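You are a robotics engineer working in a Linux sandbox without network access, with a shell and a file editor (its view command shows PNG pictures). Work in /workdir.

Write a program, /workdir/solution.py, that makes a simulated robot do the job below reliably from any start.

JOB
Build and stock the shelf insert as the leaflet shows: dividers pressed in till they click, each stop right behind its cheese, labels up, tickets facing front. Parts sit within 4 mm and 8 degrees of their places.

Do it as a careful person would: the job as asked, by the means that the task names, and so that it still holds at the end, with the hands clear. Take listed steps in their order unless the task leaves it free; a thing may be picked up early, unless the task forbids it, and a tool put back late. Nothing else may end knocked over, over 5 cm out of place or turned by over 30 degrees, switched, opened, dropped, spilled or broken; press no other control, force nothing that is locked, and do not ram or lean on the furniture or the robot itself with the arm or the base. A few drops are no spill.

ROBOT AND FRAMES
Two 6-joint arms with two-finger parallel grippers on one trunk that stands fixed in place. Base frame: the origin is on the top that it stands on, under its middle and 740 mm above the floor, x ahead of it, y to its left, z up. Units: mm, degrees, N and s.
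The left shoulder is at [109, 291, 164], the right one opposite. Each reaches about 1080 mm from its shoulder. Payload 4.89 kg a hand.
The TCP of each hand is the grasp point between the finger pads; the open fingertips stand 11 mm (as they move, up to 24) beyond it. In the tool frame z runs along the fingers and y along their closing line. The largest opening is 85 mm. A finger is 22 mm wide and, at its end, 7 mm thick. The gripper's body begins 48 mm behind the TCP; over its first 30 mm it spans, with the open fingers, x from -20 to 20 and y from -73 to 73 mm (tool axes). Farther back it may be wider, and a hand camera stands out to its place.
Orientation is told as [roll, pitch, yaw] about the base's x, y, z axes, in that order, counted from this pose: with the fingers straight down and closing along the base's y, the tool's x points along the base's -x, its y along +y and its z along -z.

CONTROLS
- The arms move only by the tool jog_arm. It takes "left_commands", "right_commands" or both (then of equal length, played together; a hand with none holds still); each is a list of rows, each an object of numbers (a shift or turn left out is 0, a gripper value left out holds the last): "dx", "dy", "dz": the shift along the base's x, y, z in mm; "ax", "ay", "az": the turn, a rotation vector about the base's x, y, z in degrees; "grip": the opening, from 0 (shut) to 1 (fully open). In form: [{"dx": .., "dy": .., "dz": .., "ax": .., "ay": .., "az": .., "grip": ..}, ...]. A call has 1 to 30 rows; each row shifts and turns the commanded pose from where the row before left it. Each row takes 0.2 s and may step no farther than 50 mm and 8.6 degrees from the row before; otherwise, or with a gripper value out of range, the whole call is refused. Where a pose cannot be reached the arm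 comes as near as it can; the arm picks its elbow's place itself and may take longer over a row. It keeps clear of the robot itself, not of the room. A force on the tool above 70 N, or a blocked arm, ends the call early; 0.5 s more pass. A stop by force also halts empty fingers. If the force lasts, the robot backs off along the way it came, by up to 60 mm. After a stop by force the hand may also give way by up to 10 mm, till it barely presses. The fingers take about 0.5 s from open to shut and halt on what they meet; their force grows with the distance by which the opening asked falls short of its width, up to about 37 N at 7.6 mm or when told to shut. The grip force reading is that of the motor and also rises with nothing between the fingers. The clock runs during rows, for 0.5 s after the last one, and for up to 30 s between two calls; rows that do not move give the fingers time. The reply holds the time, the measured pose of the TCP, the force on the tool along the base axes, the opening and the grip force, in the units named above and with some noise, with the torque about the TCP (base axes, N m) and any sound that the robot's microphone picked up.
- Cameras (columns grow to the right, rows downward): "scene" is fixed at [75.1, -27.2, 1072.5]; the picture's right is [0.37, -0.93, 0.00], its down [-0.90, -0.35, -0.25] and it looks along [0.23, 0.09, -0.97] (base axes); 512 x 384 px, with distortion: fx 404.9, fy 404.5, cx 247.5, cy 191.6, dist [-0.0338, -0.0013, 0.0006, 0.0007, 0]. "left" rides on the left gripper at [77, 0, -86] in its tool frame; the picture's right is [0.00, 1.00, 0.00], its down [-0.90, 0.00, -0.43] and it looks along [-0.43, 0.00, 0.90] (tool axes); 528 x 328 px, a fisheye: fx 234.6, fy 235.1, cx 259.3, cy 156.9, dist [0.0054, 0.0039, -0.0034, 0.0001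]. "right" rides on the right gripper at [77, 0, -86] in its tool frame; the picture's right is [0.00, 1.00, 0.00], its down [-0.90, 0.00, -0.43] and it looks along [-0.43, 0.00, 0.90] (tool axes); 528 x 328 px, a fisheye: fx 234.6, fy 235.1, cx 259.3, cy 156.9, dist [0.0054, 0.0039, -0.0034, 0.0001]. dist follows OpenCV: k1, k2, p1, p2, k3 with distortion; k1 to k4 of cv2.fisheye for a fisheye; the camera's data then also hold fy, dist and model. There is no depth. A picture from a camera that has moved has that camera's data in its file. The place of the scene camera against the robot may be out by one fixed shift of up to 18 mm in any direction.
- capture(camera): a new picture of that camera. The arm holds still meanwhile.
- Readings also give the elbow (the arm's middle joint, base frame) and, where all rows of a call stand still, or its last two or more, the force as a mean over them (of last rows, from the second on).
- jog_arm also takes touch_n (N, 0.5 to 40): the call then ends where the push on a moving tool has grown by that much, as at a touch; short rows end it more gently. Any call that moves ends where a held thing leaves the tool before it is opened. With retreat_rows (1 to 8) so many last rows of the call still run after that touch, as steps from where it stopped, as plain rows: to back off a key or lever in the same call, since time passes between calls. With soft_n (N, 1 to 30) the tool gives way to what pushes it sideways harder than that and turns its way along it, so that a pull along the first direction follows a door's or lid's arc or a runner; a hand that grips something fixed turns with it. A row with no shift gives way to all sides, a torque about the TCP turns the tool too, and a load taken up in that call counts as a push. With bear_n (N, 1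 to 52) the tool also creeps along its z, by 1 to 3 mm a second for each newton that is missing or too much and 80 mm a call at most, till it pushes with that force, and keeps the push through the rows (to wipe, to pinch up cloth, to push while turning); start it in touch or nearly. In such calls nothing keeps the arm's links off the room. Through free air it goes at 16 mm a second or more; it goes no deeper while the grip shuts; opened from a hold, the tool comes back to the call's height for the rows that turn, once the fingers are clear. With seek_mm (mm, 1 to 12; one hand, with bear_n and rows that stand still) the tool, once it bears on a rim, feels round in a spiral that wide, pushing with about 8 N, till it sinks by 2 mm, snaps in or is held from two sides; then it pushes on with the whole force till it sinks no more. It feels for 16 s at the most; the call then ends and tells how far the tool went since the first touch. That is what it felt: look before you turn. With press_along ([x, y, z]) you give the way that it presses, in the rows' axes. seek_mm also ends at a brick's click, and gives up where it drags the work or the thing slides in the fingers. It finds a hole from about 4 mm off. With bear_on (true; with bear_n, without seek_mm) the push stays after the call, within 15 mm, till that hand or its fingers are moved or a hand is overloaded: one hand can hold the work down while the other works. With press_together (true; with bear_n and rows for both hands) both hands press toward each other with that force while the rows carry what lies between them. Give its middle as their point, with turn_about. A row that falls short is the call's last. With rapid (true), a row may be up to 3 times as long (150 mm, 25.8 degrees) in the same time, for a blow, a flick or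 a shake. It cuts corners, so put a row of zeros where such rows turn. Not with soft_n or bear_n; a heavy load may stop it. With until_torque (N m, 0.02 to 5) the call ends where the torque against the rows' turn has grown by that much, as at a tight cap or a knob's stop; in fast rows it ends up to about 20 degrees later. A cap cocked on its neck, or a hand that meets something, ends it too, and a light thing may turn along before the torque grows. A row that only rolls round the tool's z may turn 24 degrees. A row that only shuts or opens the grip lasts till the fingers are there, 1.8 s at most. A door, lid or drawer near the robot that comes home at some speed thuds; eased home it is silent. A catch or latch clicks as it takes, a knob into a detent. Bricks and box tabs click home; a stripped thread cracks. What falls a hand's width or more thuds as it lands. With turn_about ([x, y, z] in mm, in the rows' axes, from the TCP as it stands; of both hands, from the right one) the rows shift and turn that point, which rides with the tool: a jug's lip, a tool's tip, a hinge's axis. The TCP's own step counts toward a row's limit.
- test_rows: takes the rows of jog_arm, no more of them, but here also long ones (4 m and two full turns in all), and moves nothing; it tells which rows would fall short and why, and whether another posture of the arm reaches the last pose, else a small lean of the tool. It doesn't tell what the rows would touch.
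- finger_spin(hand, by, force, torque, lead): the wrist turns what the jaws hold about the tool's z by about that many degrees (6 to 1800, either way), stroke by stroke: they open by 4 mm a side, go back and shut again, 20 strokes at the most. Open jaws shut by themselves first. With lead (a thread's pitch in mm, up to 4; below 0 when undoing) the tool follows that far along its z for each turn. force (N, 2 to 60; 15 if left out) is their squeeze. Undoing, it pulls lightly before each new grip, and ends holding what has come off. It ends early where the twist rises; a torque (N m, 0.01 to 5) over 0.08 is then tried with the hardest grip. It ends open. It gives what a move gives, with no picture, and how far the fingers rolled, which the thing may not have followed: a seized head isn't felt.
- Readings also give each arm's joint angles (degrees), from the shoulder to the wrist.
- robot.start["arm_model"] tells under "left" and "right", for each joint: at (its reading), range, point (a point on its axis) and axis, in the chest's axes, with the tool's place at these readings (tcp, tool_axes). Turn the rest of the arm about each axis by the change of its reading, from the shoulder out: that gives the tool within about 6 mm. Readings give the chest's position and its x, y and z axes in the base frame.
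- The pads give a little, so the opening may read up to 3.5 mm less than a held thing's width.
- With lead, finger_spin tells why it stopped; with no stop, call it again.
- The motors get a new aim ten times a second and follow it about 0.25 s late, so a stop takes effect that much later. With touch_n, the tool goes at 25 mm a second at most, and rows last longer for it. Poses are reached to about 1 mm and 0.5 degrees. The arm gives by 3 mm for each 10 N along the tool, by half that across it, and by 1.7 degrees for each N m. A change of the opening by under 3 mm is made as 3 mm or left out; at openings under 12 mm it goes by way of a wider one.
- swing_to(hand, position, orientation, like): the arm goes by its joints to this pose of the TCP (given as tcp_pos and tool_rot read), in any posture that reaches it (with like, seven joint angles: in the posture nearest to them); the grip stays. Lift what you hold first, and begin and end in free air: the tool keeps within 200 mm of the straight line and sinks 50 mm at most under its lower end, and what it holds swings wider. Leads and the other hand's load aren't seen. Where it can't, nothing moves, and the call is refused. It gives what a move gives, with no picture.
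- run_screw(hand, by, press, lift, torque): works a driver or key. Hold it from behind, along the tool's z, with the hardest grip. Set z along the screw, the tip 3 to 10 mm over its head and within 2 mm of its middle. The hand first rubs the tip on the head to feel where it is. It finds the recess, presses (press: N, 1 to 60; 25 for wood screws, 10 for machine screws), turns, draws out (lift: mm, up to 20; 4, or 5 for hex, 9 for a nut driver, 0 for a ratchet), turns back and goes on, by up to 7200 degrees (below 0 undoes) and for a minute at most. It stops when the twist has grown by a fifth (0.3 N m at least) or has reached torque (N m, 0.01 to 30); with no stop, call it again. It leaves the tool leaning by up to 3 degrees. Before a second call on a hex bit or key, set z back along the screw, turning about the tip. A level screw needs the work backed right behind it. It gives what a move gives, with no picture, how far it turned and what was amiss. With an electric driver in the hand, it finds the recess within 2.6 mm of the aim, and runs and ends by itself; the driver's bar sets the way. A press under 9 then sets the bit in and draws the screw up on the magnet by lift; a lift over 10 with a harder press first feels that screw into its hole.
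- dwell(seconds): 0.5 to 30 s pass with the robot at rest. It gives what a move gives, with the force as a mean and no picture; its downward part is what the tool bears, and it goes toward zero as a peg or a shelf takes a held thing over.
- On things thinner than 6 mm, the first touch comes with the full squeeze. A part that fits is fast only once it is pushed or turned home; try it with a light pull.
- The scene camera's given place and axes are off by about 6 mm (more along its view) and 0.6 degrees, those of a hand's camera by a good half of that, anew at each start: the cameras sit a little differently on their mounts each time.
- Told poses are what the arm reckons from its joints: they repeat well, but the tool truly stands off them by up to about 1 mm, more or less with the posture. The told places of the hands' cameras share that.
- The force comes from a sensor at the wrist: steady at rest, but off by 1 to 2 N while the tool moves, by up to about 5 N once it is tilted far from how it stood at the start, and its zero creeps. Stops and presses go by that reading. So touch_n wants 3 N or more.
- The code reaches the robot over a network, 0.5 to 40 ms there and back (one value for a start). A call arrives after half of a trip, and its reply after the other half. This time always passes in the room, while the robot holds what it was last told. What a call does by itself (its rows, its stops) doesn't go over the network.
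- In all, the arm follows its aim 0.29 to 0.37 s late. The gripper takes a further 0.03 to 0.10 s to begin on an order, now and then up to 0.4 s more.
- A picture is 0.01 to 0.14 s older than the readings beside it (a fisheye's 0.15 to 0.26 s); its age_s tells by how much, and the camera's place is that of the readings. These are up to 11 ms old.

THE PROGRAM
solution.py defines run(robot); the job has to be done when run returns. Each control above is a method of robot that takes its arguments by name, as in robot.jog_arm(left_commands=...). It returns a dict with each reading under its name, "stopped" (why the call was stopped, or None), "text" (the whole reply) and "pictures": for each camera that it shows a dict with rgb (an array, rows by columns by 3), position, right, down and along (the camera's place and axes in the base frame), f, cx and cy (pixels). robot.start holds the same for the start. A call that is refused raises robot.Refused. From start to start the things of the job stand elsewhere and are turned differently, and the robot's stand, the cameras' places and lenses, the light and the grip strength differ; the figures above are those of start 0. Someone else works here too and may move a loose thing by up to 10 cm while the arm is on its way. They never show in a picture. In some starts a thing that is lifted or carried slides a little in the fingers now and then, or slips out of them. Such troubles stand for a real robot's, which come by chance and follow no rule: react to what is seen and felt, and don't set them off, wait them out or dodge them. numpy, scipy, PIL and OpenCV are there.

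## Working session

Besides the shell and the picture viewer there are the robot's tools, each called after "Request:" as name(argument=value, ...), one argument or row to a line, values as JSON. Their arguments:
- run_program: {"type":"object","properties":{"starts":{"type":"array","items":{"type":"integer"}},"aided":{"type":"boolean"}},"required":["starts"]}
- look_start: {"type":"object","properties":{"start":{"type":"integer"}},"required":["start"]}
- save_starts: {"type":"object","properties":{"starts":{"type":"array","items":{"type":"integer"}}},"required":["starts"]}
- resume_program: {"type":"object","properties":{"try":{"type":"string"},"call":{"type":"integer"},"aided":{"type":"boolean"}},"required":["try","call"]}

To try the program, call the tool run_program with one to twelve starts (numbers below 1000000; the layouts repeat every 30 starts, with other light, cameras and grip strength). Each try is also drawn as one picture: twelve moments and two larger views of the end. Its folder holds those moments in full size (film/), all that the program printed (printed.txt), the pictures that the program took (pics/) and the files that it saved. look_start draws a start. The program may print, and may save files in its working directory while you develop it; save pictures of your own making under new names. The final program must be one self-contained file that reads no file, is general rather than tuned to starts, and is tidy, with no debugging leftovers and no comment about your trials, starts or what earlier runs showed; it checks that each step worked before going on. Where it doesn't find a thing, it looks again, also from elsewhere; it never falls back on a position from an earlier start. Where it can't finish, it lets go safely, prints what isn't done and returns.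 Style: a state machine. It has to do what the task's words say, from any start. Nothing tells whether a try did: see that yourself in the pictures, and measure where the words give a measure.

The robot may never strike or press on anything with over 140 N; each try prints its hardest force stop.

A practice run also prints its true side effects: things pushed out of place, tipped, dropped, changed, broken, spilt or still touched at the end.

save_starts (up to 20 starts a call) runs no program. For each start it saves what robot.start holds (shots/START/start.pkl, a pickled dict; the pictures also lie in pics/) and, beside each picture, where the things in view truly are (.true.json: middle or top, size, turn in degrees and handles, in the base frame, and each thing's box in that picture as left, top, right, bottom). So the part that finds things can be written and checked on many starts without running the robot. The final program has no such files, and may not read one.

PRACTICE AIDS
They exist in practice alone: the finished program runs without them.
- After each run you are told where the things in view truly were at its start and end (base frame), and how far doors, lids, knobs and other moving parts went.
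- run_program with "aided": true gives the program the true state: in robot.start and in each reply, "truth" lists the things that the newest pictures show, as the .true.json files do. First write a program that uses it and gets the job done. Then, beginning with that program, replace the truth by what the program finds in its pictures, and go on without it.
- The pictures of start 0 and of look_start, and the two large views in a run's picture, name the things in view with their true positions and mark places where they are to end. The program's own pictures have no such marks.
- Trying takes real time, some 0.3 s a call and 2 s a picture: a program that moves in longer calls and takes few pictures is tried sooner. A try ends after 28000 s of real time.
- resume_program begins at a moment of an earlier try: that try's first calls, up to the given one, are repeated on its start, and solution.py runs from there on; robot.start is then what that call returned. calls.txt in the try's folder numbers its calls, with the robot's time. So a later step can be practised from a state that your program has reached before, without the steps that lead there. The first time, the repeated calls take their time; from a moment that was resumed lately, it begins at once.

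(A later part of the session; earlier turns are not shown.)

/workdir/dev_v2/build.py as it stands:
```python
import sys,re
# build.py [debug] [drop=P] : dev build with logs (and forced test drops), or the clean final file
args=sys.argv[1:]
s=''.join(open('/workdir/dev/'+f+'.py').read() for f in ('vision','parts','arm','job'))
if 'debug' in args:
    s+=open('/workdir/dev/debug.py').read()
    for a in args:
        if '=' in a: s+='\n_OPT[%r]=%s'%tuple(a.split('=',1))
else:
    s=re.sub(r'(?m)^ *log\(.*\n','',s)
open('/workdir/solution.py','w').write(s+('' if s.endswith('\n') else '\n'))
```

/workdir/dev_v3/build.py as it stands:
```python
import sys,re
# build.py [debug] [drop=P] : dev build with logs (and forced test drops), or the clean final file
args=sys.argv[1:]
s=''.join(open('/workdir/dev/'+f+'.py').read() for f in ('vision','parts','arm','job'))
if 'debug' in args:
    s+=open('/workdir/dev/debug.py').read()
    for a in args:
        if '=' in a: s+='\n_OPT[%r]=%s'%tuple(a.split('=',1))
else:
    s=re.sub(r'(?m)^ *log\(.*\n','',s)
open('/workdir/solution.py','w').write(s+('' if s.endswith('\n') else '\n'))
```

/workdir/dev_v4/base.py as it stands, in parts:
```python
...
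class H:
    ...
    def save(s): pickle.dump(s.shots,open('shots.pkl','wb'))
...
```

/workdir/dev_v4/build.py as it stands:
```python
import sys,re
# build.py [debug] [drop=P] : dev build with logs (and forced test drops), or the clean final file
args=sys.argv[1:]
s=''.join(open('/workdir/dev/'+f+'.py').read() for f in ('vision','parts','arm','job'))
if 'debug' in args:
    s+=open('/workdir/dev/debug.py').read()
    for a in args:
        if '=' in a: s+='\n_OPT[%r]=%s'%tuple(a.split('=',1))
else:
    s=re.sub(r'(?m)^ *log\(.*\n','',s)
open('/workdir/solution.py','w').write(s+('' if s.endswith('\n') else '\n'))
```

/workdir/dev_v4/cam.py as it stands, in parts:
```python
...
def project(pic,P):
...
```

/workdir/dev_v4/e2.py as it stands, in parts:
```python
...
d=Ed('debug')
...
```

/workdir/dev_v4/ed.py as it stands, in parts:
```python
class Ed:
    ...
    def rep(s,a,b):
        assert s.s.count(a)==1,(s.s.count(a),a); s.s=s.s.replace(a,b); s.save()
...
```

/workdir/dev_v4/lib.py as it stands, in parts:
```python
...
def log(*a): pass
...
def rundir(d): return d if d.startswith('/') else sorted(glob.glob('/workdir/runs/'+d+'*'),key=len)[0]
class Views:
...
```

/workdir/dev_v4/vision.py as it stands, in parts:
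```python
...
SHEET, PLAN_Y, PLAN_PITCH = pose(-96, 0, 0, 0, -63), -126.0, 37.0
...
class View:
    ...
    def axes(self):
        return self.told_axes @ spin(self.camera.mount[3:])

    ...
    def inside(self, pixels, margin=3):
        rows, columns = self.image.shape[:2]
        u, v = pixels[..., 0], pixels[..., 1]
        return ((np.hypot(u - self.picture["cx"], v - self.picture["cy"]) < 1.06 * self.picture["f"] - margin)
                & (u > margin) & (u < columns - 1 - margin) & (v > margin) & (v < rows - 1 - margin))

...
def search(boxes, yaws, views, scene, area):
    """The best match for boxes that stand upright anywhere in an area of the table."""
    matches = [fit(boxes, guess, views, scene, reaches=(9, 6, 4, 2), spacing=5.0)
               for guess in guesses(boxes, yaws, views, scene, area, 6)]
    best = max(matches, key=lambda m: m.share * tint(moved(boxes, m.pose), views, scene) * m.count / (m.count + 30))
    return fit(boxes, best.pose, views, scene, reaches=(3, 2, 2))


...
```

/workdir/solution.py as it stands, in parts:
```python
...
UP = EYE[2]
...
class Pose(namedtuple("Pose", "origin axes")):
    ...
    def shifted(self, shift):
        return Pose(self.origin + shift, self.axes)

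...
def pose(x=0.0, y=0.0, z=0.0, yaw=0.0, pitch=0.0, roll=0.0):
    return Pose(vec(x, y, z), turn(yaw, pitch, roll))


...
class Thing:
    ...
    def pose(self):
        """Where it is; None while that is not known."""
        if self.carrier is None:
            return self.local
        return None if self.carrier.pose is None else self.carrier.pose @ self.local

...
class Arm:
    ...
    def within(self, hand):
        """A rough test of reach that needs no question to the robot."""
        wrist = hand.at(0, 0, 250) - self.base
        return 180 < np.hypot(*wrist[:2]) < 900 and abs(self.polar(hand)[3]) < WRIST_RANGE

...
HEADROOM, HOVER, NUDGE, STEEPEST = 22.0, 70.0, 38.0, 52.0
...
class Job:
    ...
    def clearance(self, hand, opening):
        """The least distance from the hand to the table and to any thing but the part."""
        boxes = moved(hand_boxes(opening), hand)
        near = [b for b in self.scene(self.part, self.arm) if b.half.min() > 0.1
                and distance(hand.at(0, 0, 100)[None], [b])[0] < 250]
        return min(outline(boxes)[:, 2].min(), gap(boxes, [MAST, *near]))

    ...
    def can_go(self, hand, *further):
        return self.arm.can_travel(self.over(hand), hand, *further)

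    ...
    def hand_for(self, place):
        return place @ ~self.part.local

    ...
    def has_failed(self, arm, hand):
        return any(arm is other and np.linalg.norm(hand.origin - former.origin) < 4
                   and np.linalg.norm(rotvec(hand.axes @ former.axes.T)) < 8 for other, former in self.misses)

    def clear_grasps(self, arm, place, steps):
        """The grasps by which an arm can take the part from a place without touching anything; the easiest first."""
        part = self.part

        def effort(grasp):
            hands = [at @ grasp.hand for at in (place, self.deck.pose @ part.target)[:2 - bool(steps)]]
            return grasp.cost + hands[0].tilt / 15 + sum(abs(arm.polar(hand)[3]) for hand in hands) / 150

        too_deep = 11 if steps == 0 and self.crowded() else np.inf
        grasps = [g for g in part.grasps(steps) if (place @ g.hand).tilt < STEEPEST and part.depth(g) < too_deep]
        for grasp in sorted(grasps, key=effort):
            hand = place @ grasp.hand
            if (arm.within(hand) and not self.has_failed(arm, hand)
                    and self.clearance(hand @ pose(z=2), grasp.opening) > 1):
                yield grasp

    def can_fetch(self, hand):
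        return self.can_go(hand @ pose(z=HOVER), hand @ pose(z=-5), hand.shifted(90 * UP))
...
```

```bash
cd /workdir; sed -n 401,800p dev/job.py; cat dev/debug.py
```

```text
        self.count_try()
        self.rise()
        if not isinstance(part, (Divider, Ticket)):
            part.put(min((part.local, part.local @ pose(yaw=180)),
                         key=lambda held: abs(arm.polar(self.deck.pose @ part.target @ ~held)[3])), arm)
        arrived = self.go(self.hand_for(self.deck.pose @ part.target @ pose(z=60 if isinstance(part, Plate) else 75)))
        if not self.holding():
            return self.dropped()
        if not arrived:
            return State.PUT_ASIDE
        view = arm.look()
        if not self.refit(self.deck, [view]):
            self.find(self.deck)
            return State.CARRY
        if isinstance(part, Cheese):
            return State.SET_DOWN
        match = fit(part.boxes, part.pose, [view], self.scene(part), (1,), (12, 9, 6, 4, 3, 2), 0.7)
        held = match.pose if match.share > GOOD_SHARE else part.pose
        if isinstance(part, Divider):
            held = part.sighted(held, view)
        log("hold", P(~part.pose @ held), round(match.share, 2), match.count)
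        part.put(~arm.pose @ held, arm)
        return State.INSERT

    def try_again(self):
        """After a part would not go in: looks once more the first time, and takes the part anew the second."""
        self.second_go = not self.second_go
        return State.CARRY if self.second_go else State.PUT_ASIDE

    def stand_on_deck(self):
        """Sets the held plate on the deck beside its slot, to level it and learn how far it reaches down."""
        part, long = self.part, isinstance(self.part, Divider)
        place = self.deck.pose @ pose(7, 5 * long, SLOT_DEPTH) @ part.target
        foot = self.feel(place, 26, -10)
        if long:
            self.arm.press(15)
            foot = self.feel(place, foot + 3, -12)
        part.put(part.local @ pose(z=-foot), self.arm)

    def on_insert(self):
        """Lowers a plate into its slot, trying round about if it lands on the rim."""
        part, arm = self.part, self.arm
        slot, rim, arm.clicks = self.deck.pose @ part.target, SLOT_DEPTH, 0
        for attempt, (x, y) in enumerate(SLOT_PECKS):
            if attempt == 1:
                self.stand_on_deck()
            height = self.feel(slot @ pose(x, y), rim + (4 if attempt else 22))
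            if not self.holding():
                return self.dropped()
            if height < rim - ENTRY or arm.clicks:
                return State.PRESS if isinstance(part, Divider) else State.CHECK
            rim = max(height, SLOT_DEPTH) if attempt else SLOT_DEPTH
        return self.try_again()

    def press_home(self, forces):
        """Presses harder and harder till the divider clicks."""
        for force in forces:
            if not self.arm.clicks:
                self.arm.press(force)
        log("pressed", self.arm.clicks, P(~(self.deck.pose @ self.part.target) @ self.part.pose))
        if self.arm.clicks:
            self.fast.add(self.part)

    def on_press(self):
        self.press_home((15, 26))
        return State.CHECK

    def on_tamp(self):
        """Presses on the top edge of a divider that stands in its slot but has not clicked."""
        part = self.part
        self.count_try()
        self.rise()
        self.use(self.arms_for(part.pose.origin)[0])
        top = part.pose @ pose(z=part.size[2] + finger_reach(0))
        hand = min((top @ pose(yaw=yaw) for yaw in (90, -90)), key=lambda h: abs(self.arm.polar(h)[3]))
        self.go(hand @ pose(z=HOVER), 0)
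        if not self.refit(self.deck, [self.arm.look()]):
            self.find(self.deck)
        if np.linalg.norm((part.pose.origin - top.origin)[:2]) > 4:
            return State.TAMP
        self.arm.clicks = 0
        self.arm.move(hand @ pose(z=20), hand @ pose(z=-4), touch_n=5)
        self.press_home((15, 30, 48))
        if self.arm.clicks or self.arm.pose.origin[2] < top.origin[2] + 1:
            self.fast.add(part)
            return State.CHECK
        part.put(part.pose.shifted(self.arm.pose.origin - top.origin))
        self.arm.move(hand @ pose(z=40))
        return State.APPROACH

    def on_set_down(self):
        """Lowers a cheese between lip and stop, trying round about if it lands on either."""
        part, arm = self.part, self.arm
        place, height = self.deck.pose @ part.target, 65.0
        lowest = part.depth(self.grasp) - 3 if self.crowded() else -2
        for x, y in LANE_PECKS:
            height = self.feel(place @ pose(x, y), height + 4, lowest)
            if not self.holding():
                return self.dropped()
            if height < max(lowest + 2, 5):
                break
        return self.try_again() if height > 16 else State.CHECK

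    def on_check(self):
        """Lets the part go, and looks at it from both sides."""
        part, arm = self.part, self.arm
        arm.grip(part.size[1] + (4 if isinstance(part, Cheese) else 10))
        part.put(part.target, self.deck)
        arm.move(arm.aim @ pose(z=35))
        self.rise()
        across = wrap(arm.polar(arm.aim)[3] + 90, 180)
        views = self.tour(self.arm.viewpoints(part.pose.origin, 130, (across, across - np.copysign(160, across))))
        self.refit(self.deck, views)
        return State.CHOOSE if self.verify(part, part.pose, views) else self.lose(part.pose.origin)

    def on_inspect(self):
        """Looks the whole insert over from three sides, and goes back to a part that is not in its place."""
        self.inspections += 1
        self.rise(170)
        views = self.tour(self.arm.viewpoints(self.deck.pose.origin, 170, back=0))
        if not self.refit(self.deck, views):
            self.find(self.deck)
        loose = [part for part in self.parts if part not in self.fast]
        self.part = next((part for part in loose if not self.verify(part, part.pose, views)), None)
        if self.part is None or self.inspections > MAX_INSPECTIONS:
            return State.STOW
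        return self.lose(self.part.pose.origin)

    def on_stow(self):
        self.arm.move(self.arm.aim.shifted(UP * max(0.0, 300 - self.arm.aim.origin[2])))

    # ----- the states: getting back a part that has fallen or been moved

    def likely_spots(self):
        """Lists of spots where the lost part may lie: at the end of its trail, along that, anywhere on the table."""
        yield self.trail[-1:]
        trail, views = np.linspace(self.trail[-1], self.trail[0], 4), []
        area = (trail.min(0)[:2] - 150, trail.max(0)[:2] + 150)
        for poses in ([self.arm.viewpoints(p, 240, [yaw])[0] for p, yaw in zip(trail, (-90, 0, 90, 0))], *SURVEYS):
            self.use(self.right if area is TABLE_TOP else self.arm)
            self.rise(240)
            views += self.tour(poses)
            self.follow(views)
            evidence = [Evidence(view, self.part, self.scene() + self.bases) for view in views]
            guessed = tumbled_guesses(self.part, evidence, area)[:12] if views else []
            yield [guess.at(*self.part.middle) for guess in guessed] + self.trail
            area = TABLE_TOP

    def on_locate(self):
        """Looks closely at one likely spot after the other, and asks for less as the search goes on."""
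        part, finds = self.part, []
        self.count_try()
        self.rise(130)
        self.arm.grip(MAX_OPENING)
        for enough, spots in zip((SURE_SHARE, 0.5, GOOD_SHARE, GOOD_SHARE), self.likely_spots()):
            tried = []
            for spot in spots:
                if all(np.linalg.norm((spot - other)[:2]) > 45 for other in tried):
                    log("guess", part.name, spot)
                    tried.append(spot)
                    finds += self.examine(spot)
                    if any(find.certainty > SURE_SHARE for find in finds):
                        break
            if any(find.certainty > enough for find in finds):
                best = max(finds, key=lambda find: find.certainty)
                part.put(best.local, best.carrier)
                part.unread = best.unread
                part.sightings.append(part.pose.at(*part.middle))
                return State.CHOOSE
        raise Stuck(f"the {part.name} was not found")

    def close_views(self, spot):
        """Pictures of a spot from several sides; from farther off, or by the other arm, where it is hard to reach."""
        views, height = [], max(np.clip(spot[2], 0, 100) + 80, self.over(pose()).origin[2])
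        for arm, back in itertools.product(self.arms_for(spot), (65 if isinstance(self.part, Cheese) else 30, 130)):
            poses = list(filter(arm.within, arm.viewpoints(spot, height + back / 3 - 10, (-135, -45, 45, 135), back)))
            if len(views) < 3 and poses:
                self.use(arm)
                views += self.tour(poses)
        return views

    def examine(self, spot):
        """Looks closely at a spot; lists how the part lies, if the pictures show it there."""
        part, views = self.part, self.close_views(spot)
        if len(views) < 2:
            return []
        self.follow(views)
        seats = [(local, thing) for local, thing in filter(None, ((part.target, self.deck), part.home))
                 if np.linalg.norm(((thing.pose @ local).origin - spot)[:2]) < 60]
        for local, thing in seats:
            if self.verify(part, thing.pose @ local, views):
                return [Find(local, thing, 1.0, False)]
        hints = [thing.pose @ local @ pose(z=z) for local, thing in seats for z in (6, 12)]
        match, colour = locate(part, views, self.scene() + self.bases, (spot[:2] - 60, spot[:2] + 60), hints)
        log("located", part.name, P(match.pose), round(match.share, 2), match.count, "colour", round(colour, 2), "marks", round(part.marks(match, views, self.scene()), 3))
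        if match.count < 0.4 * len(views) * (part.size[0] + part.size[2]):
            return []
        unread = isinstance(part, Ticket) and part.marks(match, views, self.scene()) <= 0
        return [Find(match.pose, None, match.share * min(1.0, colour / SURE_COLOUR), unread)]

    def nudges(self):
        """Poses of the shut hand on the part or behind it, with a shift that takes it to the open; the best first."""
        part = self.part
        points, middle = face_points(part.placed(), 3.0)[0], part.pose.at(*part.middle)
        foot = points[:, 2].min()
        walls = [MAST, *self.bases, *(b for b in self.scene(part) if b.half.min() > 0.1
                                      and outline([b])[:, 2].max() > foot + 3)]

        def room(way):
            gaps = np.array([distance(points[::5] + way * length, walls) for length in (6, 12, 24, NUDGE, 80, 130)])
            blocked = np.maximum.accumulate(np.mean(gaps == 0, 1))
            return np.max((np.minimum(gaps, 30).mean(1) - 300 * blocked)[3:] - vec(0, 4, 8))

        def on_top(way):
            return vec(*middle[:2], points[np.linalg.norm((points - middle)[:, :2], axis=1) < 12, 2].max())

        def behind(way):
            band = points[np.abs((points - middle) @ np.cross(UP, way)) < 9]
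            back = (middle - band) @ way
            return vec(*(middle - way * (back.max() + 16))[:2], band[back > back.max() - 4, 2].min() + 1.5)

        ways = [unit(axis * (1 - UP)) for axis in AXES @ part.pose.axes.T if abs(axis[2]) < 0.9]
        ways += [turn(angle)[:, 0] for angle in range(0, 360, 15)]
        holds = (on_top, behind) if abs(part.pose.axes[2, 1]) > 0.97 else (behind, on_top)
        for way, hold, yaw in itertools.product(sorted(ways, key=room, reverse=True)[:14], holds, (90, 270, 0, 180)):
            hand = Pose(hold(way) + finger_reach(0) * UP, turn(bearing(way) + yaw))
            if hold is on_top or gap(moved(hand_boxes(0), hand), part.placed()) > 1:
                yield hand, way, hold is on_top

    def on_nudge(self):
        """Drags or pushes a part that leaves the fingers no room, in a way that has not been in vain before."""
        middle = self.part.pose.at(*self.part.middle)
        nearest = min(self.fixtures, key=lambda thing: distance(middle[None], thing.placed())[0])
        lie = (~nearest.pose).at(*middle)
        in_vain = [(way, drag) for former, way, drag in self.nudged if np.linalg.norm(former - lie) < 14]
        if len(in_vain) > 3:
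            return State.MAKE_ROOM
        for (hand, way, drag), arm in itertools.product(self.nudges(), self.arms_for(middle)):
            shift = way * (NUDGE if drag else NUDGE + 9)
            if (any(drag == dragged and way @ went > 0.85 for went, dragged in in_vain) or not arm.within(hand)
                    or min(self.clearance(hand.shifted(share * shift), 0) for share in (0, 0.5, 1)) < 0.5):
                continue
            self.use(arm)
            if self.can_go(hand, hand.shifted(shift)):
                log("drag" if drag else "push", P(hand), shift)
                self.nudged.append((lie, way, drag))
                self.go(hand @ pose(z=30), 0)
                arm.move(hand @ pose(z=-6 * drag), step=4.0, touch_n=4)
                arm.move(arm.aim.shifted(shift), step=3.0, **({"bear_n": 5} if drag else {"touch_n": 8}))
                arm.move(arm.aim.shifted(-3 * way + 3 * UP))
                return self.lose(middle + NUDGE * way)
        return State.MAKE_ROOM

    def on_make_room(self):
        """Has the nearest loose neighbour of a hemmed-in part put aside, and then the part."""
        part = self.part
        gaps = {other: gap(other.placed(), part.placed()) for other in self.parts
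                if other is not part and other not in self.fast and other not in self.in_the_way}
        nearest = min(gaps, key=lambda other: gaps[other] + 30 * isinstance(other, Ticket), default=None)
        if nearest is None or gaps[nearest] > 60:
            raise Stuck(f"the {part.name} cannot be taken as it lies")
        self.in_the_way, self.nudged = [nearest, *(self.in_the_way or [part])], []
        return State.CHOOSE

    def meeting(self, place, *lean):
        """The part's pose at a meeting place, with its top leaning to the free hand as far as the holding hand leans away."""
        part, sign = self.part, self.arm.sign
        hand = (~part.local).axes[:, 2]
        up, across = unit(hand + UP), sign * unit(hand - UP)
        return place @ pose(roll=-sign * sum(lean)) @ ~Pose(part.middle, np.c_[np.cross(across, up), across, up])

    def read_ticket(self, place):
        """Shows a ticket's hidden face to the other hand's camera, to learn which edge is its top."""
        part, giver, taker = self.part, self.arm, self.other
        if not giver.travel(self.hand_for(self.meeting(place, 30))):
            return
        eyes = [place @ pose(roll=giver.sign * 55) @ pose(z=70, yaw=yaw) for yaw in (0, 180)]
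        eye = next((eye for eye in eyes if taker.can_travel(eye)), None)
        if eye is not None and taker.travel(eye, MAX_OPENING):
            views = [taker.look()]
            ways = [part.about_middle(turn(0, pitch)) for pitch in (0, 180)]
            log("read", [part.marks(Match(part.pose @ way, 1, 0), views, []) for way in ways])
            way = max(ways, key=lambda w: part.marks(Match(part.pose @ w, 1.0, 0), views, []))
            part.put(part.local @ way, giver)
            part.unread = False
        taker.unpark()

    def on_hand_over(self):
        """Passes a plate to the other hand, which takes it by its faces at the top edge."""
        part, giver, taker = self.part, self.arm, self.other
        self.rise(MEETINGS[0].origin[2])
        taker.unpark()
        for place in MEETINGS:
            if not (self.holding() and giver.can_travel(self.hand_for(self.meeting(place)))):
                continue
            if part.unread:
                self.read_ticket(place)
            if part.unread or not giver.travel(self.hand_for(self.meeting(place))):
                continue
            target = self.deck.pose @ part.target
            grasps = sorted(part.second_grasps(~part.local, self.grasp.opening),
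                            key=lambda g: g.cost + abs(taker.polar(target @ g.hand)[3]) / 150)
            for grasp in grasps:
                hand = part.pose @ grasp.hand
                if taker.within(target @ grasp.hand) and taker.can_travel(hand @ pose(z=HOVER), hand):
                    return self.pass_over(grasp)
        taker.park()
        return State.PUT_ASIDE if self.holding() else self.dropped()

    def pass_over(self, grasp):
        part, giver, taker = self.part, self.arm, self.other
        hand = part.pose @ grasp.hand
        log("pass", P(giver.pose), P(hand), P(grasp.hand))
        taker.travel(hand @ pose(z=HOVER), grasp.opening + 6)
        taker.move(hand, touch_n=6)
        if np.linalg.norm(taker.pose.origin - hand.origin) > 4 or not self.take(taker, grasp):
            taker.move(hand @ pose(z=120))
            taker.park()
            giver.move(giver.aim)
            return State.PUT_ASIDE if self.holding() else self.dropped()
        giver.grip(self.grasp.opening + 4)
        giver.move(giver.aim @ pose(z=50))
        giver.grip(MAX_OPENING)
        views = [giver.look(), taker.look()]
        hands = [b for view in views for b in view.gripper]
        match = fit(part.boxes, part.pose, views, self.scene(part) + hands, (0, 1, 2, 4), spacing=1.5)
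        log("passed", P(~part.pose @ match.pose), round(match.share, 2), match.count)
        if match.share > GOOD_SHARE:
            part.put(part.squared(~taker.pose @ match.pose), taker)
        giver.move(giver.aim @ pose(z=80))
        giver.park()
        self.arm, self.grasp, self.trail = taker, grasp, [hand.origin]
        return State.CARRY

    def free_places(self):
        """Poses for the held part on the bare table, resting the way that its grasp is meant for."""
        part, scene = self.part, self.scene(self.arm)
        spots = np.array([vec(x, y, 30) for x in range(220, 580, 30) for y in range(-600, 400, 30)])
        room = np.minimum(distance(spots, [MAST, *scene]), distance(spots + 150 * UP, self.leaflet.placed()) - 100)
        reach = np.linalg.norm(spots - self.arm.base, axis=1)
        far = np.min([np.linalg.norm(spots - arm.base, axis=1) for arm in (self.left, self.right)], 0)
        merit = (np.minimum(room, 110) - np.maximum(0, 320 - far) - 0.1 * np.abs(reach - 450)
                 - 0.1 * np.linalg.norm(spots - self.deck.pose.origin, axis=1))
        axes = swing(part.pose.axes @ self.grasp.rest, UP) @ part.pose.axes
        for spot, yaw in itertools.product(spots[np.argsort(-merit)[:12]], (0, 45, -45, 90, -90, 135, -135, 180)):
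            place = Pose(spot - turn(yaw) @ axes @ part.middle, turn(yaw) @ axes)
            yield place.shifted(-UP * outline(moved(part.boxes, place), 2.0)[:, 2].min())

    def can_put_down(self, place):
        hand = self.hand_for(place)
        return self.clearance(hand.shifted(8 * UP), self.grasp.opening) > 2 and self.can_go(hand, hand @ pose(z=HOVER))

    def leads_on(self, place):
        """Whether the part can be taken from a place by a grasp with fewer steps to follow than the present one."""
        grasps = itertools.chain(*(self.clear_grasps(self.arm, place, steps) for steps in range(self.grasp.steps)))
        return any(self.can_fetch(place @ grasp.hand) for grasp in itertools.islice(grasps, 2))

    def on_put_aside(self):
        """Lays the part on the bare table, to take it anew from there."""
        part, arm = self.part, self.arm
        self.rise()
        places = itertools.chain(filter(self.leads_on, self.free_places()), self.free_places())
        place = next(filter(self.can_put_down, places), None)
        if place is None:
            raise Stuck(f"there is no room to put the {part.name} down")
        log("aside", P(place), P(self.hand_for(place)))
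        self.go(self.hand_for(place.shifted(25 * UP)))
        if not self.holding():
            return self.dropped()
        self.feel(place, 25, -6)
        arm.grip(self.grasp.opening)
        spot = part.pose.at(*part.middle)
        arm.move(arm.aim @ pose(z=HOVER))
        return self.lose(spot)


def run(robot):
    Job(robot).run()


# ---- development only
import pickle as _pk, time as _tm, re as _re
np.set_printoptions(precision=2, suppress=True, linewidth=200)
_LOG = open('log.txt', 'w'); _VIEWS = []; _CASES = []; _OPT = {}; _D = dict(count=None, job=None, rng=None, done=Counter())
def log(*a): print(*a, file=_LOG, flush=True)
def P(p): return 'None' if p is None else '[%.1f %.1f %.1f|%.1f %.1f %.1f]' % (*p.origin, *Rotation.from_matrix(p.axes).as_euler('ZYX', degrees=True))
_jog = Arm.jog
def _jog2(self, rows, **o):
    job = _D['job']
    if _D['count'] is not None and job.part.carrier is self and not o and len(rows) <= 30:
        for i, row in enumerate(rows[:-2]):
            _D['count'] -= np.linalg.norm([row.get(k, 0) for k in ('dx', 'dy', 'dz')])
            if _D['count'] < 0:
                w = job.grasp.width; rows = [dict(r) for r in rows[:i + 3]] + [dict(STILL), dict(STILL), dict(STILL)]
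                if _D['rng'].random() < _OPT.get('tumble', 0) and self.aim.origin[2] > 90:
                    t = _D['rng'].normal(size=3); t = t / np.linalg.norm(t) * 7.5
                    rows = rows[:i + 1] + [dict(zip(('ax', 'ay', 'az'), t.tolist()), dz=4.0) for _ in range(5)] + [dict(STILL) for _ in range(3)] + [dict(zip(('ax', 'ay', 'az'), (-t).tolist()), dz=4.0) for _ in range(5)] + [dict(STILL)] * 2
                    i += 5
                rows = rows[:30]; rows[i]['grip'] = min(1, (w + 25) / 85); rows[-2] = dict(rows[-2], grip=max(0, w - 8) / 85)
                _D['count'] = None; log('FORCED DROP', job.part.name)
                _jog(self, rows); _jog(self, [STILL] * 3); return 'dropped'
    r = _jog(self, rows, **o); t = self.reply['text']
    extra = [l for l in t.split('\n') if not l.startswith(('left_', 'right_', 't:', 'chest', 'left joints', 'right joints', 'truth')) and l.strip()]
    log('   jog', self.side[0], len(rows), o or '', P(self.pose), 'w', self.opening, self.reading('grasp_force'), 'F', self.reading('wrist_force'), 't', self.reply['t'], ' / '.join(extra)[:330])
    if 'left the tool' in t: log('REAL SLIP', job.part.name)
    return r
Arm.jog = _jog2
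_look = Arm.look
def _look2(self):
    v = _look(self); log('   look', len(_VIEWS), self.side[0]); v.index = len(_VIEWS)
    p = dict(v.picture); p['rgb'] = cv2.imencode('.png', np.ascontiguousarray(p['rgb']))[1] if _OPT.get('png') else cv2.imencode('.jpg', np.ascontiguousarray(p['rgb']), [1, 98, cv2.IMWRITE_JPEG_SAMPLING_FACTOR, cv2.IMWRITE_JPEG_SAMPLING_FACTOR_444])[1]
    _VIEWS.append(dict(pic=p, hand=self.side, pose=tuple(self.pose), opening=self.opening, cam=self.camera)); return v
Arm.look = _look2
def _flat(scene): return [(tuple(b.pose), b.half, b.colour) for b in scene]
_locate = locate
def locate(part, views, scene, area, hints):
    m, b = _locate(part, views, scene, area, hints)
    _CASES.append(dict(kind='close', name=part.name, views=[v.index for v in views], scene=_flat(scene), area=area, hints=[tuple(h) for h in hints], pose=tuple(m.pose), share=m.share, borne=b)); log('case', len(_CASES) - 1, [v.index for v in views])
    return m, b
_tg = tumbled_guesses
def tumbled_guesses(part, evidence, area, **k):
    g = _tg(part, evidence, area, **k)
    if area[1][0] - area[0][0] > 130:
        _CASES.append(dict(kind='wide', name=part.name, views=[e.view.index for e in evidence], scene=_flat(_D['job'].scene() + _D['job'].bases), area=area, pose=tuple(g[0])))
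    return g
_take = Job.take
def _take2(self, arm, grasp):
    ok = _take(self, arm, grasp); log('take', ok, arm.opening)
    p = _OPT.get('drop', {}).get(type(self.part).__name__[0], 0)
    _D['count'] = None
    if ok and grasp.steps == 0 and not _D['done'][self.part]:
        _D['done'][self.part] += 1
        if _D['rng'].random() < p:
            _D['count'] = _D['rng'].uniform(10, 110 + np.linalg.norm(self.part.pose.origin - (self.deck.pose @ self.part.target).origin))
    return ok
Job.take = _take2
def _wrap(name):
    f = getattr(Job, name)
    def g(self):
        if _D['job'] is None: _D['job'] = self; _D['rng'] = np.random.default_rng([int(self.robot.start['pictures']['scene']['rgb'].sum()), _OPT.get('seed', 0)])
        if name in ('on_insert', 'on_set_down', 'on_locate'): _D['count'] = None
        log('##', name[3:], self.part.name if self.part else '', 'cpu %.0f' % _tm.process_time())
        if not _OPT.get('drop'): return f(self)
        try: return f(self)
        except Stuck as e:
            if self.part not in self.parts or self.part.carrier is self.arm: raise
            log('GIVEN UP', e); print('GIVEN UP', e); self.parts.remove(self.part); self.rise(200); return State.CHOOSE
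    setattr(Job, name, g)
for _n in [n for n in dir(Job) if n.startswith('on_')]: _wrap(_n)
_run = run
def run(robot):
    try: _run(robot)
    finally:
        for v in _VIEWS: c = v.pop('cam'); v['mount'] = c.mount; v['wood'] = c.wood
        _pk.dump(_VIEWS, open('views.pkl', 'wb')); _pk.dump(_CASES, open('cases.pkl', 'wb'))
```

```bash
cd /workdir; cat dev/t25.py; python3 dev/t25.py 021_start32 2>&1 | tail -30; ls runs/021_start32; grep -n -i "leaflet" runs/021_start32/log.txt | head
```

```text
from lib import *
# closest approaches of the logged hand poses to the leaflet
for r in sys.argv[1:]:
    T=open(rundir(r)+'/log.txt').read(); g=[float(x) for x in re.findall(r'-?\d+\.?\d*',re.search(r'spot leaflet (\[.*?\])',T).group(1))]
    L=moved(leaflet_boxes(),pose(*g)); st=''; out=[]
    for n,l in enumerate(T.split('\n')):
        if l.startswith('##'): st=l
        m=re.match(r'   jog (\w) (\d+) (\{.*?\})? ?(\[.*?\]) w (\S+) \S+ F (\[.*?\])',l)
        if m:
            h=pose(*[float(x) for x in re.findall(r'-?\d+\.?\d*',m.group(4))]); d=distance(outline(moved(hand_boxes(float(m.group(5))),h)),L).min()
            if d<12: out.append('%d %s %s %s d=%.0f F%s'%(n,st[3:20],m.group(1),m.group(4),d,m.group(6)))
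    print(r,g[:4],*out[:8],sep='\n  ')
021_start32
  [669.4, -175.8, 0.0, 3.2]
  1039 put_aside havarti r [447.3 -346.2 73.7|-140.6 -44.8 -0.3] d=8 F[1.0, 0.0, -4.8]
  1041 put_aside havarti r [447.3 -346.1 73.7|-140.6 -44.8 -0.3] d=8 F[0.8, 0.4, -1.3]
  1042 put_aside havarti r [485.3 -314.6 123.6|-140.6 -44.8 -0.3] d=4 F[1.0, 0.1, -1.8]
  1044 locate havarti cp r [486.4 -314.6 130.1|-140.6 -44.8 -0.3] d=7 F[0.7, 0.6, -2.1]
  1045 locate havarti cp r [486.4 -314.6 130.0|-140.6 -44.8 -0.3] d=7 F[0.9, 0.7, -2.3]
calls.txt
cases.pkl
film
film.png
log.txt
pics
printed.txt
solution.py
views.pkl
25:spot leaflet [669.4 -175.8 0.0|3.2 0.0 0.0] 0.57 1482
```

```bash
cd /workdir; cat dev/lg.py; grep -n "^##\|^plan\|^aside\|^located\|FORCED\|REAL\|^pass " runs/021_start32/log.txt | cut -c1-170 | head -170
```

```text
import sys,glob,re
# lg.py RUN [part-filter] [max lines] : very compact log
d=sorted(glob.glob('/workdir/runs/'+sys.argv[1]+'*'),key=len)[0]; flt=sys.argv[2] if len(sys.argv)>2 else ''; mx=int(sys.argv[3]) if len(sys.argv)>3 else 900
def pz(s):
    def f(m):
        n=[float(x) for x in re.findall(r'-?\d+\.?\d*',m.group(0))]; o=['%d'%round(x) for x in n]
        if len(o)==6:
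            a=o[3:]
            while a and a[-1]=='0': a.pop()
            return '['+' '.join(o[:3])+('|'+' '.join(a) if a else '')+']'
        return '['+' '.join(o)+']'
    return re.sub(r'\[[-\d .|]*\]',f,s)
groups=[]; cur=None; ats=[]; k=0
for l in open(d+'/log.txt'):
    l=l.rstrip()
    if l.startswith('   '):
        if 'force on the tool' in l and 'as much as' not in l or 'blocked' in l: cur.append('FORCE')
        continue
    if ats and not l.startswith('at '): cur.append('at '+','.join(ats)); ats=[]
    if l.startswith('## '):
        w=re.sub(r' cpu.*','',l[3:]).split(' ',1); st=w[0]; name=w[1].strip() if len(w)>1 else ''
        if st in('choose','clear','survey','read'): cur=[]; groups.append(cur); continue
        if not cur: cur.append('%d %s:'%(k,name)); k+=1
        if st in ('locate','put_aside','hand_over','inspect','nudge'): cur.append('\n   '+st.upper())
        continue
    if l.startswith('at '): ats.append('%.0f'%float(re.findall(r'-?\d+\.?\d*',l)[2])); continue
    if l.startswith('refit'):
        if float(l.split()[-2])<=0.42: cur.append('nofit '+l[6:l.index('[')].strip())
        continue
    if l.startswith(('take True','spot','calibrate','lanes')): continue
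    if l.startswith('case'): cur.append('#'+l.split()[1]); continue
    l=re.sub(r'^(plan|verify|located|guess|FORCED DROP|REAL SLIP) (divider|stop|\w+ ticket|pesto|havarti|colby)',r'\1',l)
    l=re.sub(r'cost .*? width (\S+).*',r'w\1',l).replace('steps ','s').replace('colour ','c').replace('marks ','m').replace('right','R').replace('left','L').replace('located','loc').replace('verify','ver')
    if l.startswith('hold') and float(l.split()[-2])>0.42: l='hold'+l[4:l.index('|')].rsplit(' ',1)[0]+']'
    if l.startswith('pressed'): l=l[:9]+('' if l[8]!='0' else l[9:])
    if l.startswith('pass '): l='pass'
    cur.append(pz(l))
for g in groups:
    s=' '.join(g)
    if g and re.search(flt,s): print(s if len(s)<mx else s[:mx*2//3]+' ..... '+s[-mx//3:])
1:## clear  cpu 0
8:## survey  cpu 0
31:## read  cpu 20
51:## choose  cpu 21
52:## approach divider cpu 21
53:plan divider left [218.9 41.7 51.9|19.8 0.0 0.0] steps 0 cost 0.0 width 3.8 [0.0 0.0 45.9|0.0 0.0 0.0]
62:## grasp divider cpu 21
68:REAL SLIP divider
69:## locate divider cpu 21
86:## choose divider cpu 23
87:## approach divider cpu 23
88:plan divider left [218.7 40.8 51.9|19.7 0.0 0.0] steps 0 cost 0.0 width 3.8 [0.0 0.0 45.9|0.0 0.0 0.0]
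97:## grasp divider cpu 23
103:## carry divider cpu 23
105:REAL SLIP divider
106:## locate divider cpu 23
124:located divider [245.3 -21.3 71.1|-67.2 -29.2 139.9] 0.16 665 colour 0.24 marks 0.139
153:located divider [224.7 -38.6 7.2|48.6 -4.9 -80.3] 0.92 977 colour 0.96 marks 0.666
154:## choose divider cpu 36
155:## approach divider cpu 36
156:plan divider left [188.9 -49.4 25.9|-131.4 4.9 -9.7] steps 1 cost 4.5 width 46.0 [-30.0 -17.7 23.0|-180.0 0.0 -90.0]
166:## grasp divider cpu 38
172:## hand_over divider cpu 38
177:pass [390.1 14.2 243.6|-0.1 -0.2 -45.2] [347.0 -24.2 254.5|179.9 0.2 -44.8] [13.0 0.0 57.9|0.0 0.0 0.0]
193:## carry divider cpu 38
199:## insert divider cpu 39
203:## press divider cpu 39
205:## check divider cpu 39
215:## choose divider cpu 39
216:## approach divider cpu 39
217:plan divider right [206.0 76.4 51.9|19.7 0.0 0.0] steps 0 cost 0.0 width 3.8 [0.0 0.0 45.9|0.0 0.0 0.0]
226:## grasp divider cpu 39
232:## carry divider cpu 39
238:## insert divider cpu 40
242:## press divider cpu 40
244:## check divider cpu 40
254:## choose divider cpu 40
255:## approach divider cpu 40
256:plan divider right [192.7 112.5 51.9|19.8 0.0 0.0] steps 0 cost 0.0 width 3.8 [0.0 0.0 45.9|0.0 0.0 0.0]
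265:## grasp divider cpu 40
271:## carry divider cpu 40
277:## insert divider cpu 40
291:## press divider cpu 41
294:## check divider cpu 41
304:## choose divider cpu 41
305:## approach divider cpu 41
306:plan divider right [179.9 147.8 51.9|19.7 0.0 0.0] steps 0 cost 0.0 width 3.8 [0.0 0.0 45.9|0.0 0.0 0.0]
315:## grasp divider cpu 41
321:## carry divider cpu 41
327:## insert divider cpu 42
331:## press divider cpu 42
333:## check divider cpu 42
343:## choose divider cpu 42
344:## approach stop cpu 42
345:plan stop right [485.8 94.1 72.9|94.4 0.0 0.0] steps 0 cost 0.0 width 6.0 [0.0 0.0 66.9|180.0 0.0 0.0]
354:## grasp stop cpu 42
359:FORCED DROP stop
360:## locate stop cpu 42
375:## choose stop cpu 44
376:## approach stop cpu 44
377:plan stop right [486.1 94.4 72.9|94.6 0.0 0.0] steps 0 cost 0.0 width 6.0 [0.0 0.0 66.9|180.0 0.0 0.0]
386:## grasp stop cpu 44
392:## carry stop cpu 44
398:## insert stop cpu 44
402:## check stop cpu 44
412:## choose stop cpu 45
413:## approach stop cpu 45
421:plan stop left [481.0 161.9 72.9|-85.4 0.0 0.0] steps 0 cost 0.0 width 6.0 [0.0 0.0 66.9|0.0 0.0 0.0]
430:## grasp stop cpu 45
436:## carry stop cpu 45
442:## insert stop cpu 45
452:## check stop cpu 45
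461:## choose stop cpu 46
462:## approach stop cpu 46
463:plan stop left [475.3 230.0 72.9|-85.4 0.0 0.0] steps 0 cost 0.0 width 6.0 [0.0 0.0 66.9|0.0 0.0 0.0]
472:## grasp stop cpu 46
476:FORCED DROP stop
478:## carry stop cpu 46
484:## insert stop cpu 46
494:## check stop cpu 46
503:## choose stop cpu 47
504:## approach pesto ticket cpu 47
505:plan pesto ticket left [423.4 225.0 52.0|-85.3 0.0 0.0] steps 0 cost 0.0 width 3.0 [0.0 0.0 46.0|0.0 0.0 0.0]
514:## grasp pesto ticket cpu 47
520:REAL SLIP pesto ticket
521:## locate pesto ticket cpu 47
535:## choose pesto ticket cpu 48
536:## approach pesto ticket cpu 48
537:plan pesto ticket left [422.4 225.1 52.0|-85.0 0.0 0.0] steps 0 cost 0.0 width 3.0 [0.0 0.0 46.0|0.0 0.0 0.0]
547:## grasp pesto ticket cpu 48
553:## carry pesto ticket cpu 48
559:## insert pesto ticket cpu 48
572:## check pesto ticket cpu 48
582:## choose pesto ticket cpu 49
583:## approach havarti ticket cpu 49
584:plan havarti ticket left [433.8 89.6 52.0|-85.1 0.0 0.0] steps 0 cost 0.0 width 3.0 [0.0 0.0 46.0|0.0 0.0 0.0]
593:## grasp havarti ticket cpu 49
599:## carry havarti ticket cpu 49
600:FORCED DROP havarti ticket
601:## locate havarti ticket cpu 49
617:located havarti ticket [429.9 132.0 18.5|26.8 -0.0 90.0] 0.95 542 colour 0.96 marks 0.0
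618:## choose havarti ticket cpu 54
619:## approach havarti ticket cpu 54
620:plan havarti ticket left [439.4 113.2 36.1|-63.2 -0.0 0.0] steps 1 cost 1.5 width 50.0 [0.0 17.6 21.0|-90.0 -90.0 0.0]
629:## grasp havarti ticket cpu 57
635:## hand_over havarti ticket cpu 57
645:pass [360.4 14.4 244.1|-89.8 -45.0 0.1] [360.5 -17.4 247.4|-179.7 0.1 -45.1] [0.0 0.0 46.0|180.0 0.0 0.0]
661:## carry havarti ticket cpu 57
667:## insert havarti ticket cpu 58
671:## check havarti ticket cpu 58
681:## choose havarti ticket cpu 58
682:## approach colby ticket cpu 58
690:plan colby ticket left [427.7 157.2 52.0|-85.1 0.0 0.0] steps 0 cost 0.0 width 3.0 [0.0 0.0 46.0|0.0 0.0 0.0]
699:## grasp colby ticket cpu 59
705:## carry colby ticket cpu 59
711:## insert colby ticket cpu 59
715:## check colby ticket cpu 59
725:## choose colby ticket cpu 59
726:## approach pesto cpu 59
734:plan pesto right [256.1 -553.0 61.1|68.7 0.0 0.0] steps 0 cost 0 width 53.0 [0.0 0.0 61.1|0.0 0.0 0.0]
743:## grasp pesto cpu 60
749:## carry pesto cpu 60
754:## set_down pesto cpu 60
758:## check pesto cpu 60
768:## choose pesto cpu 61
769:## approach colby cpu 61
777:plan colby left [153.9 -267.2 61.1|-106.9 0.0 0.0] steps 0 cost 0 width 53.0 [0.0 0.0 61.1|180.0 0.0 0.0]
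786:## grasp colby cpu 61
792:## carry colby cpu 61
793:FORCED DROP colby
794:## locate colby cpu 61
810:located colby [214.4 -204.8 24.9|-34.8 0.0 90.0] 0.77 875 colour 0.96 marks 0.387
811:## choose colby cpu 77
812:## approach colby cpu 77
813:plan colby left [197.3 -229.4 43.5|-34.8 0.0 0.0] steps 2 cost 0 width 60.0 [-0.0 18.6 30.0|0.0 0.0 -90.0]
822:## grasp colby cpu 77
828:## put_aside colby cpu 77
829:aside [506.6 415.0 24.9|-33.5 -0.0 90.0] [490.3 389.8 43.6|-33.5 -0.1 0.0]
837:## locate colby cpu 78
851:located colby [506.3 415.8 24.9|-33.7 -0.0 90.0] 0.68 916 colour 0.96 marks 0.413
852:## choose colby cpu 91
853:## approach colby cpu 91
854:plan colby left [483.1 380.9 36.8|-123.7 45.0 0.0] steps 1 cost 0 width 71.0 [0.0 11.9 41.9|-90.0 -45.0 0.0]
864:## grasp colby cpu 92
870:## put_aside colby cpu 92
871:aside [490.0 390.0 0.0|-34.1 -0.0 0.0] [496.6 399.7 42.2|-124.1 -45.2 -0.0]
879:## locate colby cpu 92
893:located colby [491.9 391.5 0.0|-34.4 0.0 0.0] 0.79 1276 colour 0.95 marks 1.025
894:## choose colby cpu 105
895:## approach colby cpu 105
896:plan colby left [491.9 391.5 61.1|-34.4 0.0 0.0] steps 0 cost 0 width 53.0 [0.0 0.0 61.1|0.0 0.0 0.0]
905:## grasp colby cpu 105
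911:## carry colby cpu 105
916:## set_down colby cpu 106
920:## check colby cpu 106
930:## choose colby cpu 106
931:## approach havarti cpu 106
939:plan havarti right [422.4 -421.8 70.1|48.0 0.0 0.0] steps 0 cost 2 width 53.0 [0.0 0.0 70.1|0.0 0.0 0.0]
948:## grasp havarti cpu 106
954:## carry havarti cpu 106
955:FORCED DROP havarti
956:## locate havarti cpu 106
969:located havarti [522.6 -161.5 61.1|34.7 13.9 161.3] 0.32 651 colour 0.07 marks 0.155
990:located havarti [503.8 -145.4 26.8|-140.6 -0.0 -90.0] 0.52 1081 colour 0.9 marks 0.435
1003:located havarti [517.1 -434.8 185.3|103.5 31.7 -170.1] 0.32 128 colour 0.03 marks 0.16
1016:located havarti [507.3 -150.2 52.3|38.4 -3.5 105.3] 0.39 667 colour 0.84 marks 0.197
1017:## choose havarti cpu 162
1018:## approach havarti cpu 162
1019:plan havarti right [505.2 -183.1 49.6|-140.6 45.0 0.0] steps 2 cost 0 width 60.0 [22.8 -22.8 30.0|45.0 0.0 90.0]
1029:## grasp havarti cpu 162
```

```bash
cd /workdir/dev; cat ed.py; python3 - <<'E'
from ed import Ed
e=Ed('job')
e.rep("""            if (arm.within(hand) and not self.has_failed(arm, hand)
                    and self.clearance(hand @ pose(z=2), grasp.opening) > 1):
                yield grasp
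""","""            if (arm.within(hand) and not self.has_failed(arm, hand)
                    and self.clearance(hand @ pose(z=2), grasp.opening) > 1
                    and self.clearance(hand @ pose(z=HOVER), grasp.opening) > 6):
                yield grasp
""")
e.rep("""        hand = self.hand_for(place)
        return self.clearance(hand.shifted(8 * UP), self.grasp.opening) > 2 and self.can_go(hand, hand @ pose(z=HOVER))
""","""        hand, opening = self.hand_for(place), self.grasp.opening
        backed_off = hand @ pose(z=HOVER)
        return (self.clearance(hand.shifted(8 * UP), opening) > 2 and self.clearance(backed_off, opening) > 25
                and self.can_go(hand, backed_off))
""")
E
cd ..; python3 dev/build.py; awk 'length>120{print FILENAME": "FNR": "length}' solution.py; python3 -m pyflakes solution.py 2>&1 | head; python3 - <<'E'
import ast,re,collections
s=open('/workdir/solution.py').read()
t=ast.parse(s)
names=collections.Counter(re.findall(r'[A-Za-z_]\w*',s))
defs=set()
for n in ast.walk(t):
    if isinstance(n,(ast.FunctionDef,ast.ClassDef)): defs.add(n.name)
    if isinstance(n,ast.Name) and isinstance(n.ctx,ast.Store): defs.add(n.id)
    if isinstance(n,ast.Attribute) and isinstance(n.ctx,ast.Store): defs.add(n.attr)
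print([d for d in defs if names[d]==1 and not d.startswith('on_')])
# unused locals/args
for f in ast.walk(t):
    if isinstance(f,ast.FunctionDef):
        st={n.id for n in ast.walk(f) if isinstance(n,ast.Name) and isinstance(n.ctx,ast.Store)}|{a.arg for a in f.args.args}
        ld={n.id for n in ast.walk(f) if isinstance(n,ast.Name) and isinstance(n.ctx,ast.Load)}
        u=st-ld-{'_','self'}
        if u: print(f.name,u)
E
```

```text
class Ed:
    def __init__(s,f): s.f='/workdir/dev/'+f+'.py'; s.s=open(s.f).read()
    def rep(s,a,b):
        assert s.s.count(a)==1,(s.s.count(a),a); s.s=s.s.replace(a,b); s.save()
    def span(s,a,b,new):
        i=s.s.index(a); j=s.s.index(b,i) if b else len(s.s); s.s=s.s[:i]+new+s.s[j:]; s.save()
    def save(s): open(s.f,'w').write(s.s)
solution.py: 1590: 126
python3.13: No module named pyflakes
['__matmul__', '__invert__']
on_set_down {'arm'}
on_top {'way'}
```

```bash
cd /workdir; cat dev/views.py; sed -n 1,46p dev/lib.py; ls tmp | head -60; ls start0/pics
```

```text
from lib import *
V=Views(sys.argv[1]); idx=eval(sys.argv[2]); sc=float(sys.argv[3]) if len(sys.argv)>3 else 1; cols=int(sys.argv[4]) if len(sys.argv)>4 else 3
cr=eval(sys.argv[5]) if len(sys.argv)>5 else (0,528,0,328)
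ims=[]
for i in idx:
    im=cv2.resize(np.ascontiguousarray(V[i].picture['rgb'][cr[2]:cr[3],cr[0]:cr[1]]),None,fx=sc,fy=sc,interpolation=cv2.INTER_CUBIC); cv2.putText(im,str(i),(5,15),0,0.5,(255,255,0),1); ims.append(im)
sheet(ims,cols)
import os
os.environ['OMP_NUM_THREADS']='1'; os.environ['OPENBLAS_NUM_THREADS']='1'
import sys,glob,pickle,json,re,time
from PIL import Image
def log(*a): pass
def P(p): return 'None' if p is None else '[%.1f %.1f %.1f|%.1f %.1f %.1f]' % (*p.origin, *Rotation.from_matrix(p.axes).as_euler('ZYX', degrees=True))
for _f in ('vision','parts','arm','job'): exec(compile(open('/workdir/dev/'+_f+'.py').read(),'/workdir/dev/'+_f+'.py','exec'))
np.set_printoptions(precision=2,suppress=True,linewidth=200)
import warnings; warnings.filterwarnings('ignore')
def rundir(d): return d if d.startswith('/') else sorted(glob.glob('/workdir/runs/'+d+'*'),key=len)[0]
class Views:
    def __init__(s,d): s.S=pickle.load(open(rundir(d)+'/views.pkl','rb')); s.cams={}
    def __len__(s): return len(s.S)
    def __getitem__(me,i):
        s=me.S[i]; c=me.cams.setdefault(s['hand'],Camera()); c.mount=s['mount']; c.wood=s['wood']
        p=dict(s['pic']); p['rgb']=cv2.imdecode(p['rgb'],1); hp=Pose(*s['pose'])
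        v=View(p,c,moved(gripper_boxes(s['opening']),hp)); v.hand=hp; v.side=s['hand']; v.opening=s['opening']; v.index=i; return v
def mkpart(n): return Divider() if n=='divider' else Stop() if n=='stop' else Ticket(n.split()[0]) if 'ticket' in n else Cheese(n)
def cases(d):
    C=pickle.load(open(rundir(d)+'/cases.pkl','rb')); V=Views(d)
    for i,c in enumerate(C):
        c['scene']=[Box(Pose(*p),h,k) for p,h,k in c['scene']]; c['pose']=Pose(*c['pose']); c['V']=V; c['part']=mkpart(c['name']); c['id']=os.path.basename(rundir(d)).replace('_start','/')+':%d'%i
    return C
def crop(v,part,p,size=260,scene=(),text='',span=150):
    """picture round a part, with its outline drawn; the top edge / label in red"""
    m=p.at(*part.middle); c=v.project(m[None])[0]; r=span/2*v.picture['f']/np.linalg.norm(m-v.eye); s=size/(2*r)
    M=np.array([[s,0,size/2-s*c[0]],[0,s,size/2-s*c[1]]]); im=cv2.warpAffine(np.ascontiguousarray(v.picture['rgb']),M,(size,size),flags=cv2.INTER_CUBIC)
    L=outline(part.boxes,2.5); W=p.origin+L@p.axes.T; ok=v.sees(W,moved(part.boxes,p))
    for q,l in zip(v.project(W[ok]),L[ok]):
        u=np.rint(s*(q-c)+size/2).astype(int)
        if 0<=u.min() and u.max()<size-1: im[u[1]:u[1]+2,u[0]:u[0]+1]=(255,0,0) if l[2]>part.size[2]-0.5 else (0,255,0)
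    cv2.putText(im,text,(2,11),0,0.38,(255,255,0),1); return im
def sheet(ims,cols,out='/workdir/tmp/v.png'):
    ims=list(ims)
    while len(ims)%cols: ims.append(ims[0]*0)
    Image.fromarray(np.vstack([np.hstack(ims[i:i+cols]) for i in range(0,len(ims),cols)])).save(out)
def recal(V,d):
    """calibrates both cameras anew with the present code"""
    L=open(rundir(d)+'/log.txt').read(); start=0
    for m in re.finditer(r'(?m)^calibrate \[(\S+) (\S+) \S+\|(\S+)',L):
        idx=[int(i) for i in re.findall(r'look (\d+)',L[start:m.start()])]; start=m.end(); hand=V.S[idx[-1]]['hand']
        vs=[V[i] for i in idx[-7:] if V.S[i]['hand']==hand]
        vs[0].camera.mount=vs[0].camera.mount.copy()
        if fit(deck_boxes(),pose(float(m.group(1)),float(m.group(2)),0,float(m.group(3))),vs,[],ON_TABLE,(3,2,2),3.0,True).share>0.7:
            for s in V.S:
                if s['hand']==hand: s['mount']=vs[0].camera.mount
R39.pkl
a.py
cheeseD.pkl
left.png
m0.png
m1.png
m2.png
m3.png
m4.png
mount_007_start13.pkl
mount_007_start18.pkl
mount_007_start22.pkl
mount_008_start0.pkl
mount_008_start1.pkl
mount_008_start11.pkl
mount_008_start19.pkl
mount_008_start26.pkl
mount_008_start29.pkl
mount_008_start5.pkl
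mount_008_start8.pkl
mount_008_start9.pkl
r.png
right.png
s.png
scene.png
solution_clean_020.py
v.png
v1.png
w.png
000_left.json
000_left.png
000_right.json
000_right.png
000_scene.json
000_scene.png
```

View /workdir/start0/pics/000_scene.png

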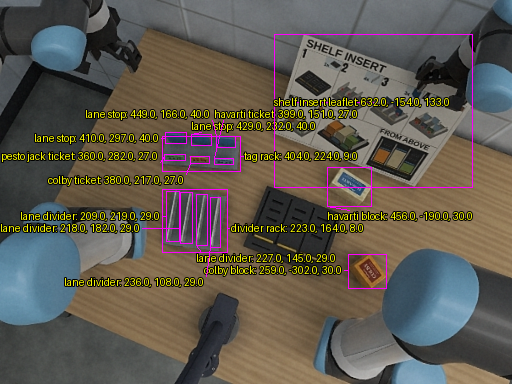

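```bash
cd /workdir/dev; cat > t43.py <<'E'
from lib import *
r=sys.argv[1]; V=Views(r)
T=open(rundir(r)+'/log.txt').read(); g=[float(x) for x in re.findall(r'-?\d+\.?\d*',re.search(r'spot leaflet (\[.*?\])',T).group(1))]
S=pose(*g)@SHEET
X,Y=np.meshgrid(np.arange(297,0,-0.4),np.arange(210,-210,-0.4),indexing='ij')
P3=S.origin+np.stack([X,Y,0*X],-1)@S.axes.T
best=[]
for i in range(len(V)):
    v=V[i]; px=v.project(P3[::20,::20]); ins=v.inside(px)
    if ins.mean()>0.9: best.append((np.ptp(px[...,0])*np.ptp(px[...,1]),i))
best.sort(reverse=True); print(best[:5])
v=V[best[0][1]]; px=v.project(P3).astype(np.float32)
Image.fromarray(cv2.remap(np.ascontiguousarray(v.picture['rgb']),px[...,0],px[...,1],cv2.INTER_CUBIC)).save('/workdir/tmp/v.png')
E
python3 t43.py 021_start32; ls ../pics ../shots | head -50
```

```text
[(np.float64(51570.17253234326), 2), (np.float64(46109.07460999701), 95), (np.float64(45151.81038532815), 34), (np.float64(43813.2694317847), 8), (np.float64(39329.81425533605), 3)]
../pics:

../shots:
0
1
10
11
12
13
14
15
16
17
18
19
2
20
21
22
23
24
25
26
27
28
29
3
4
5
6
7
8
9
```

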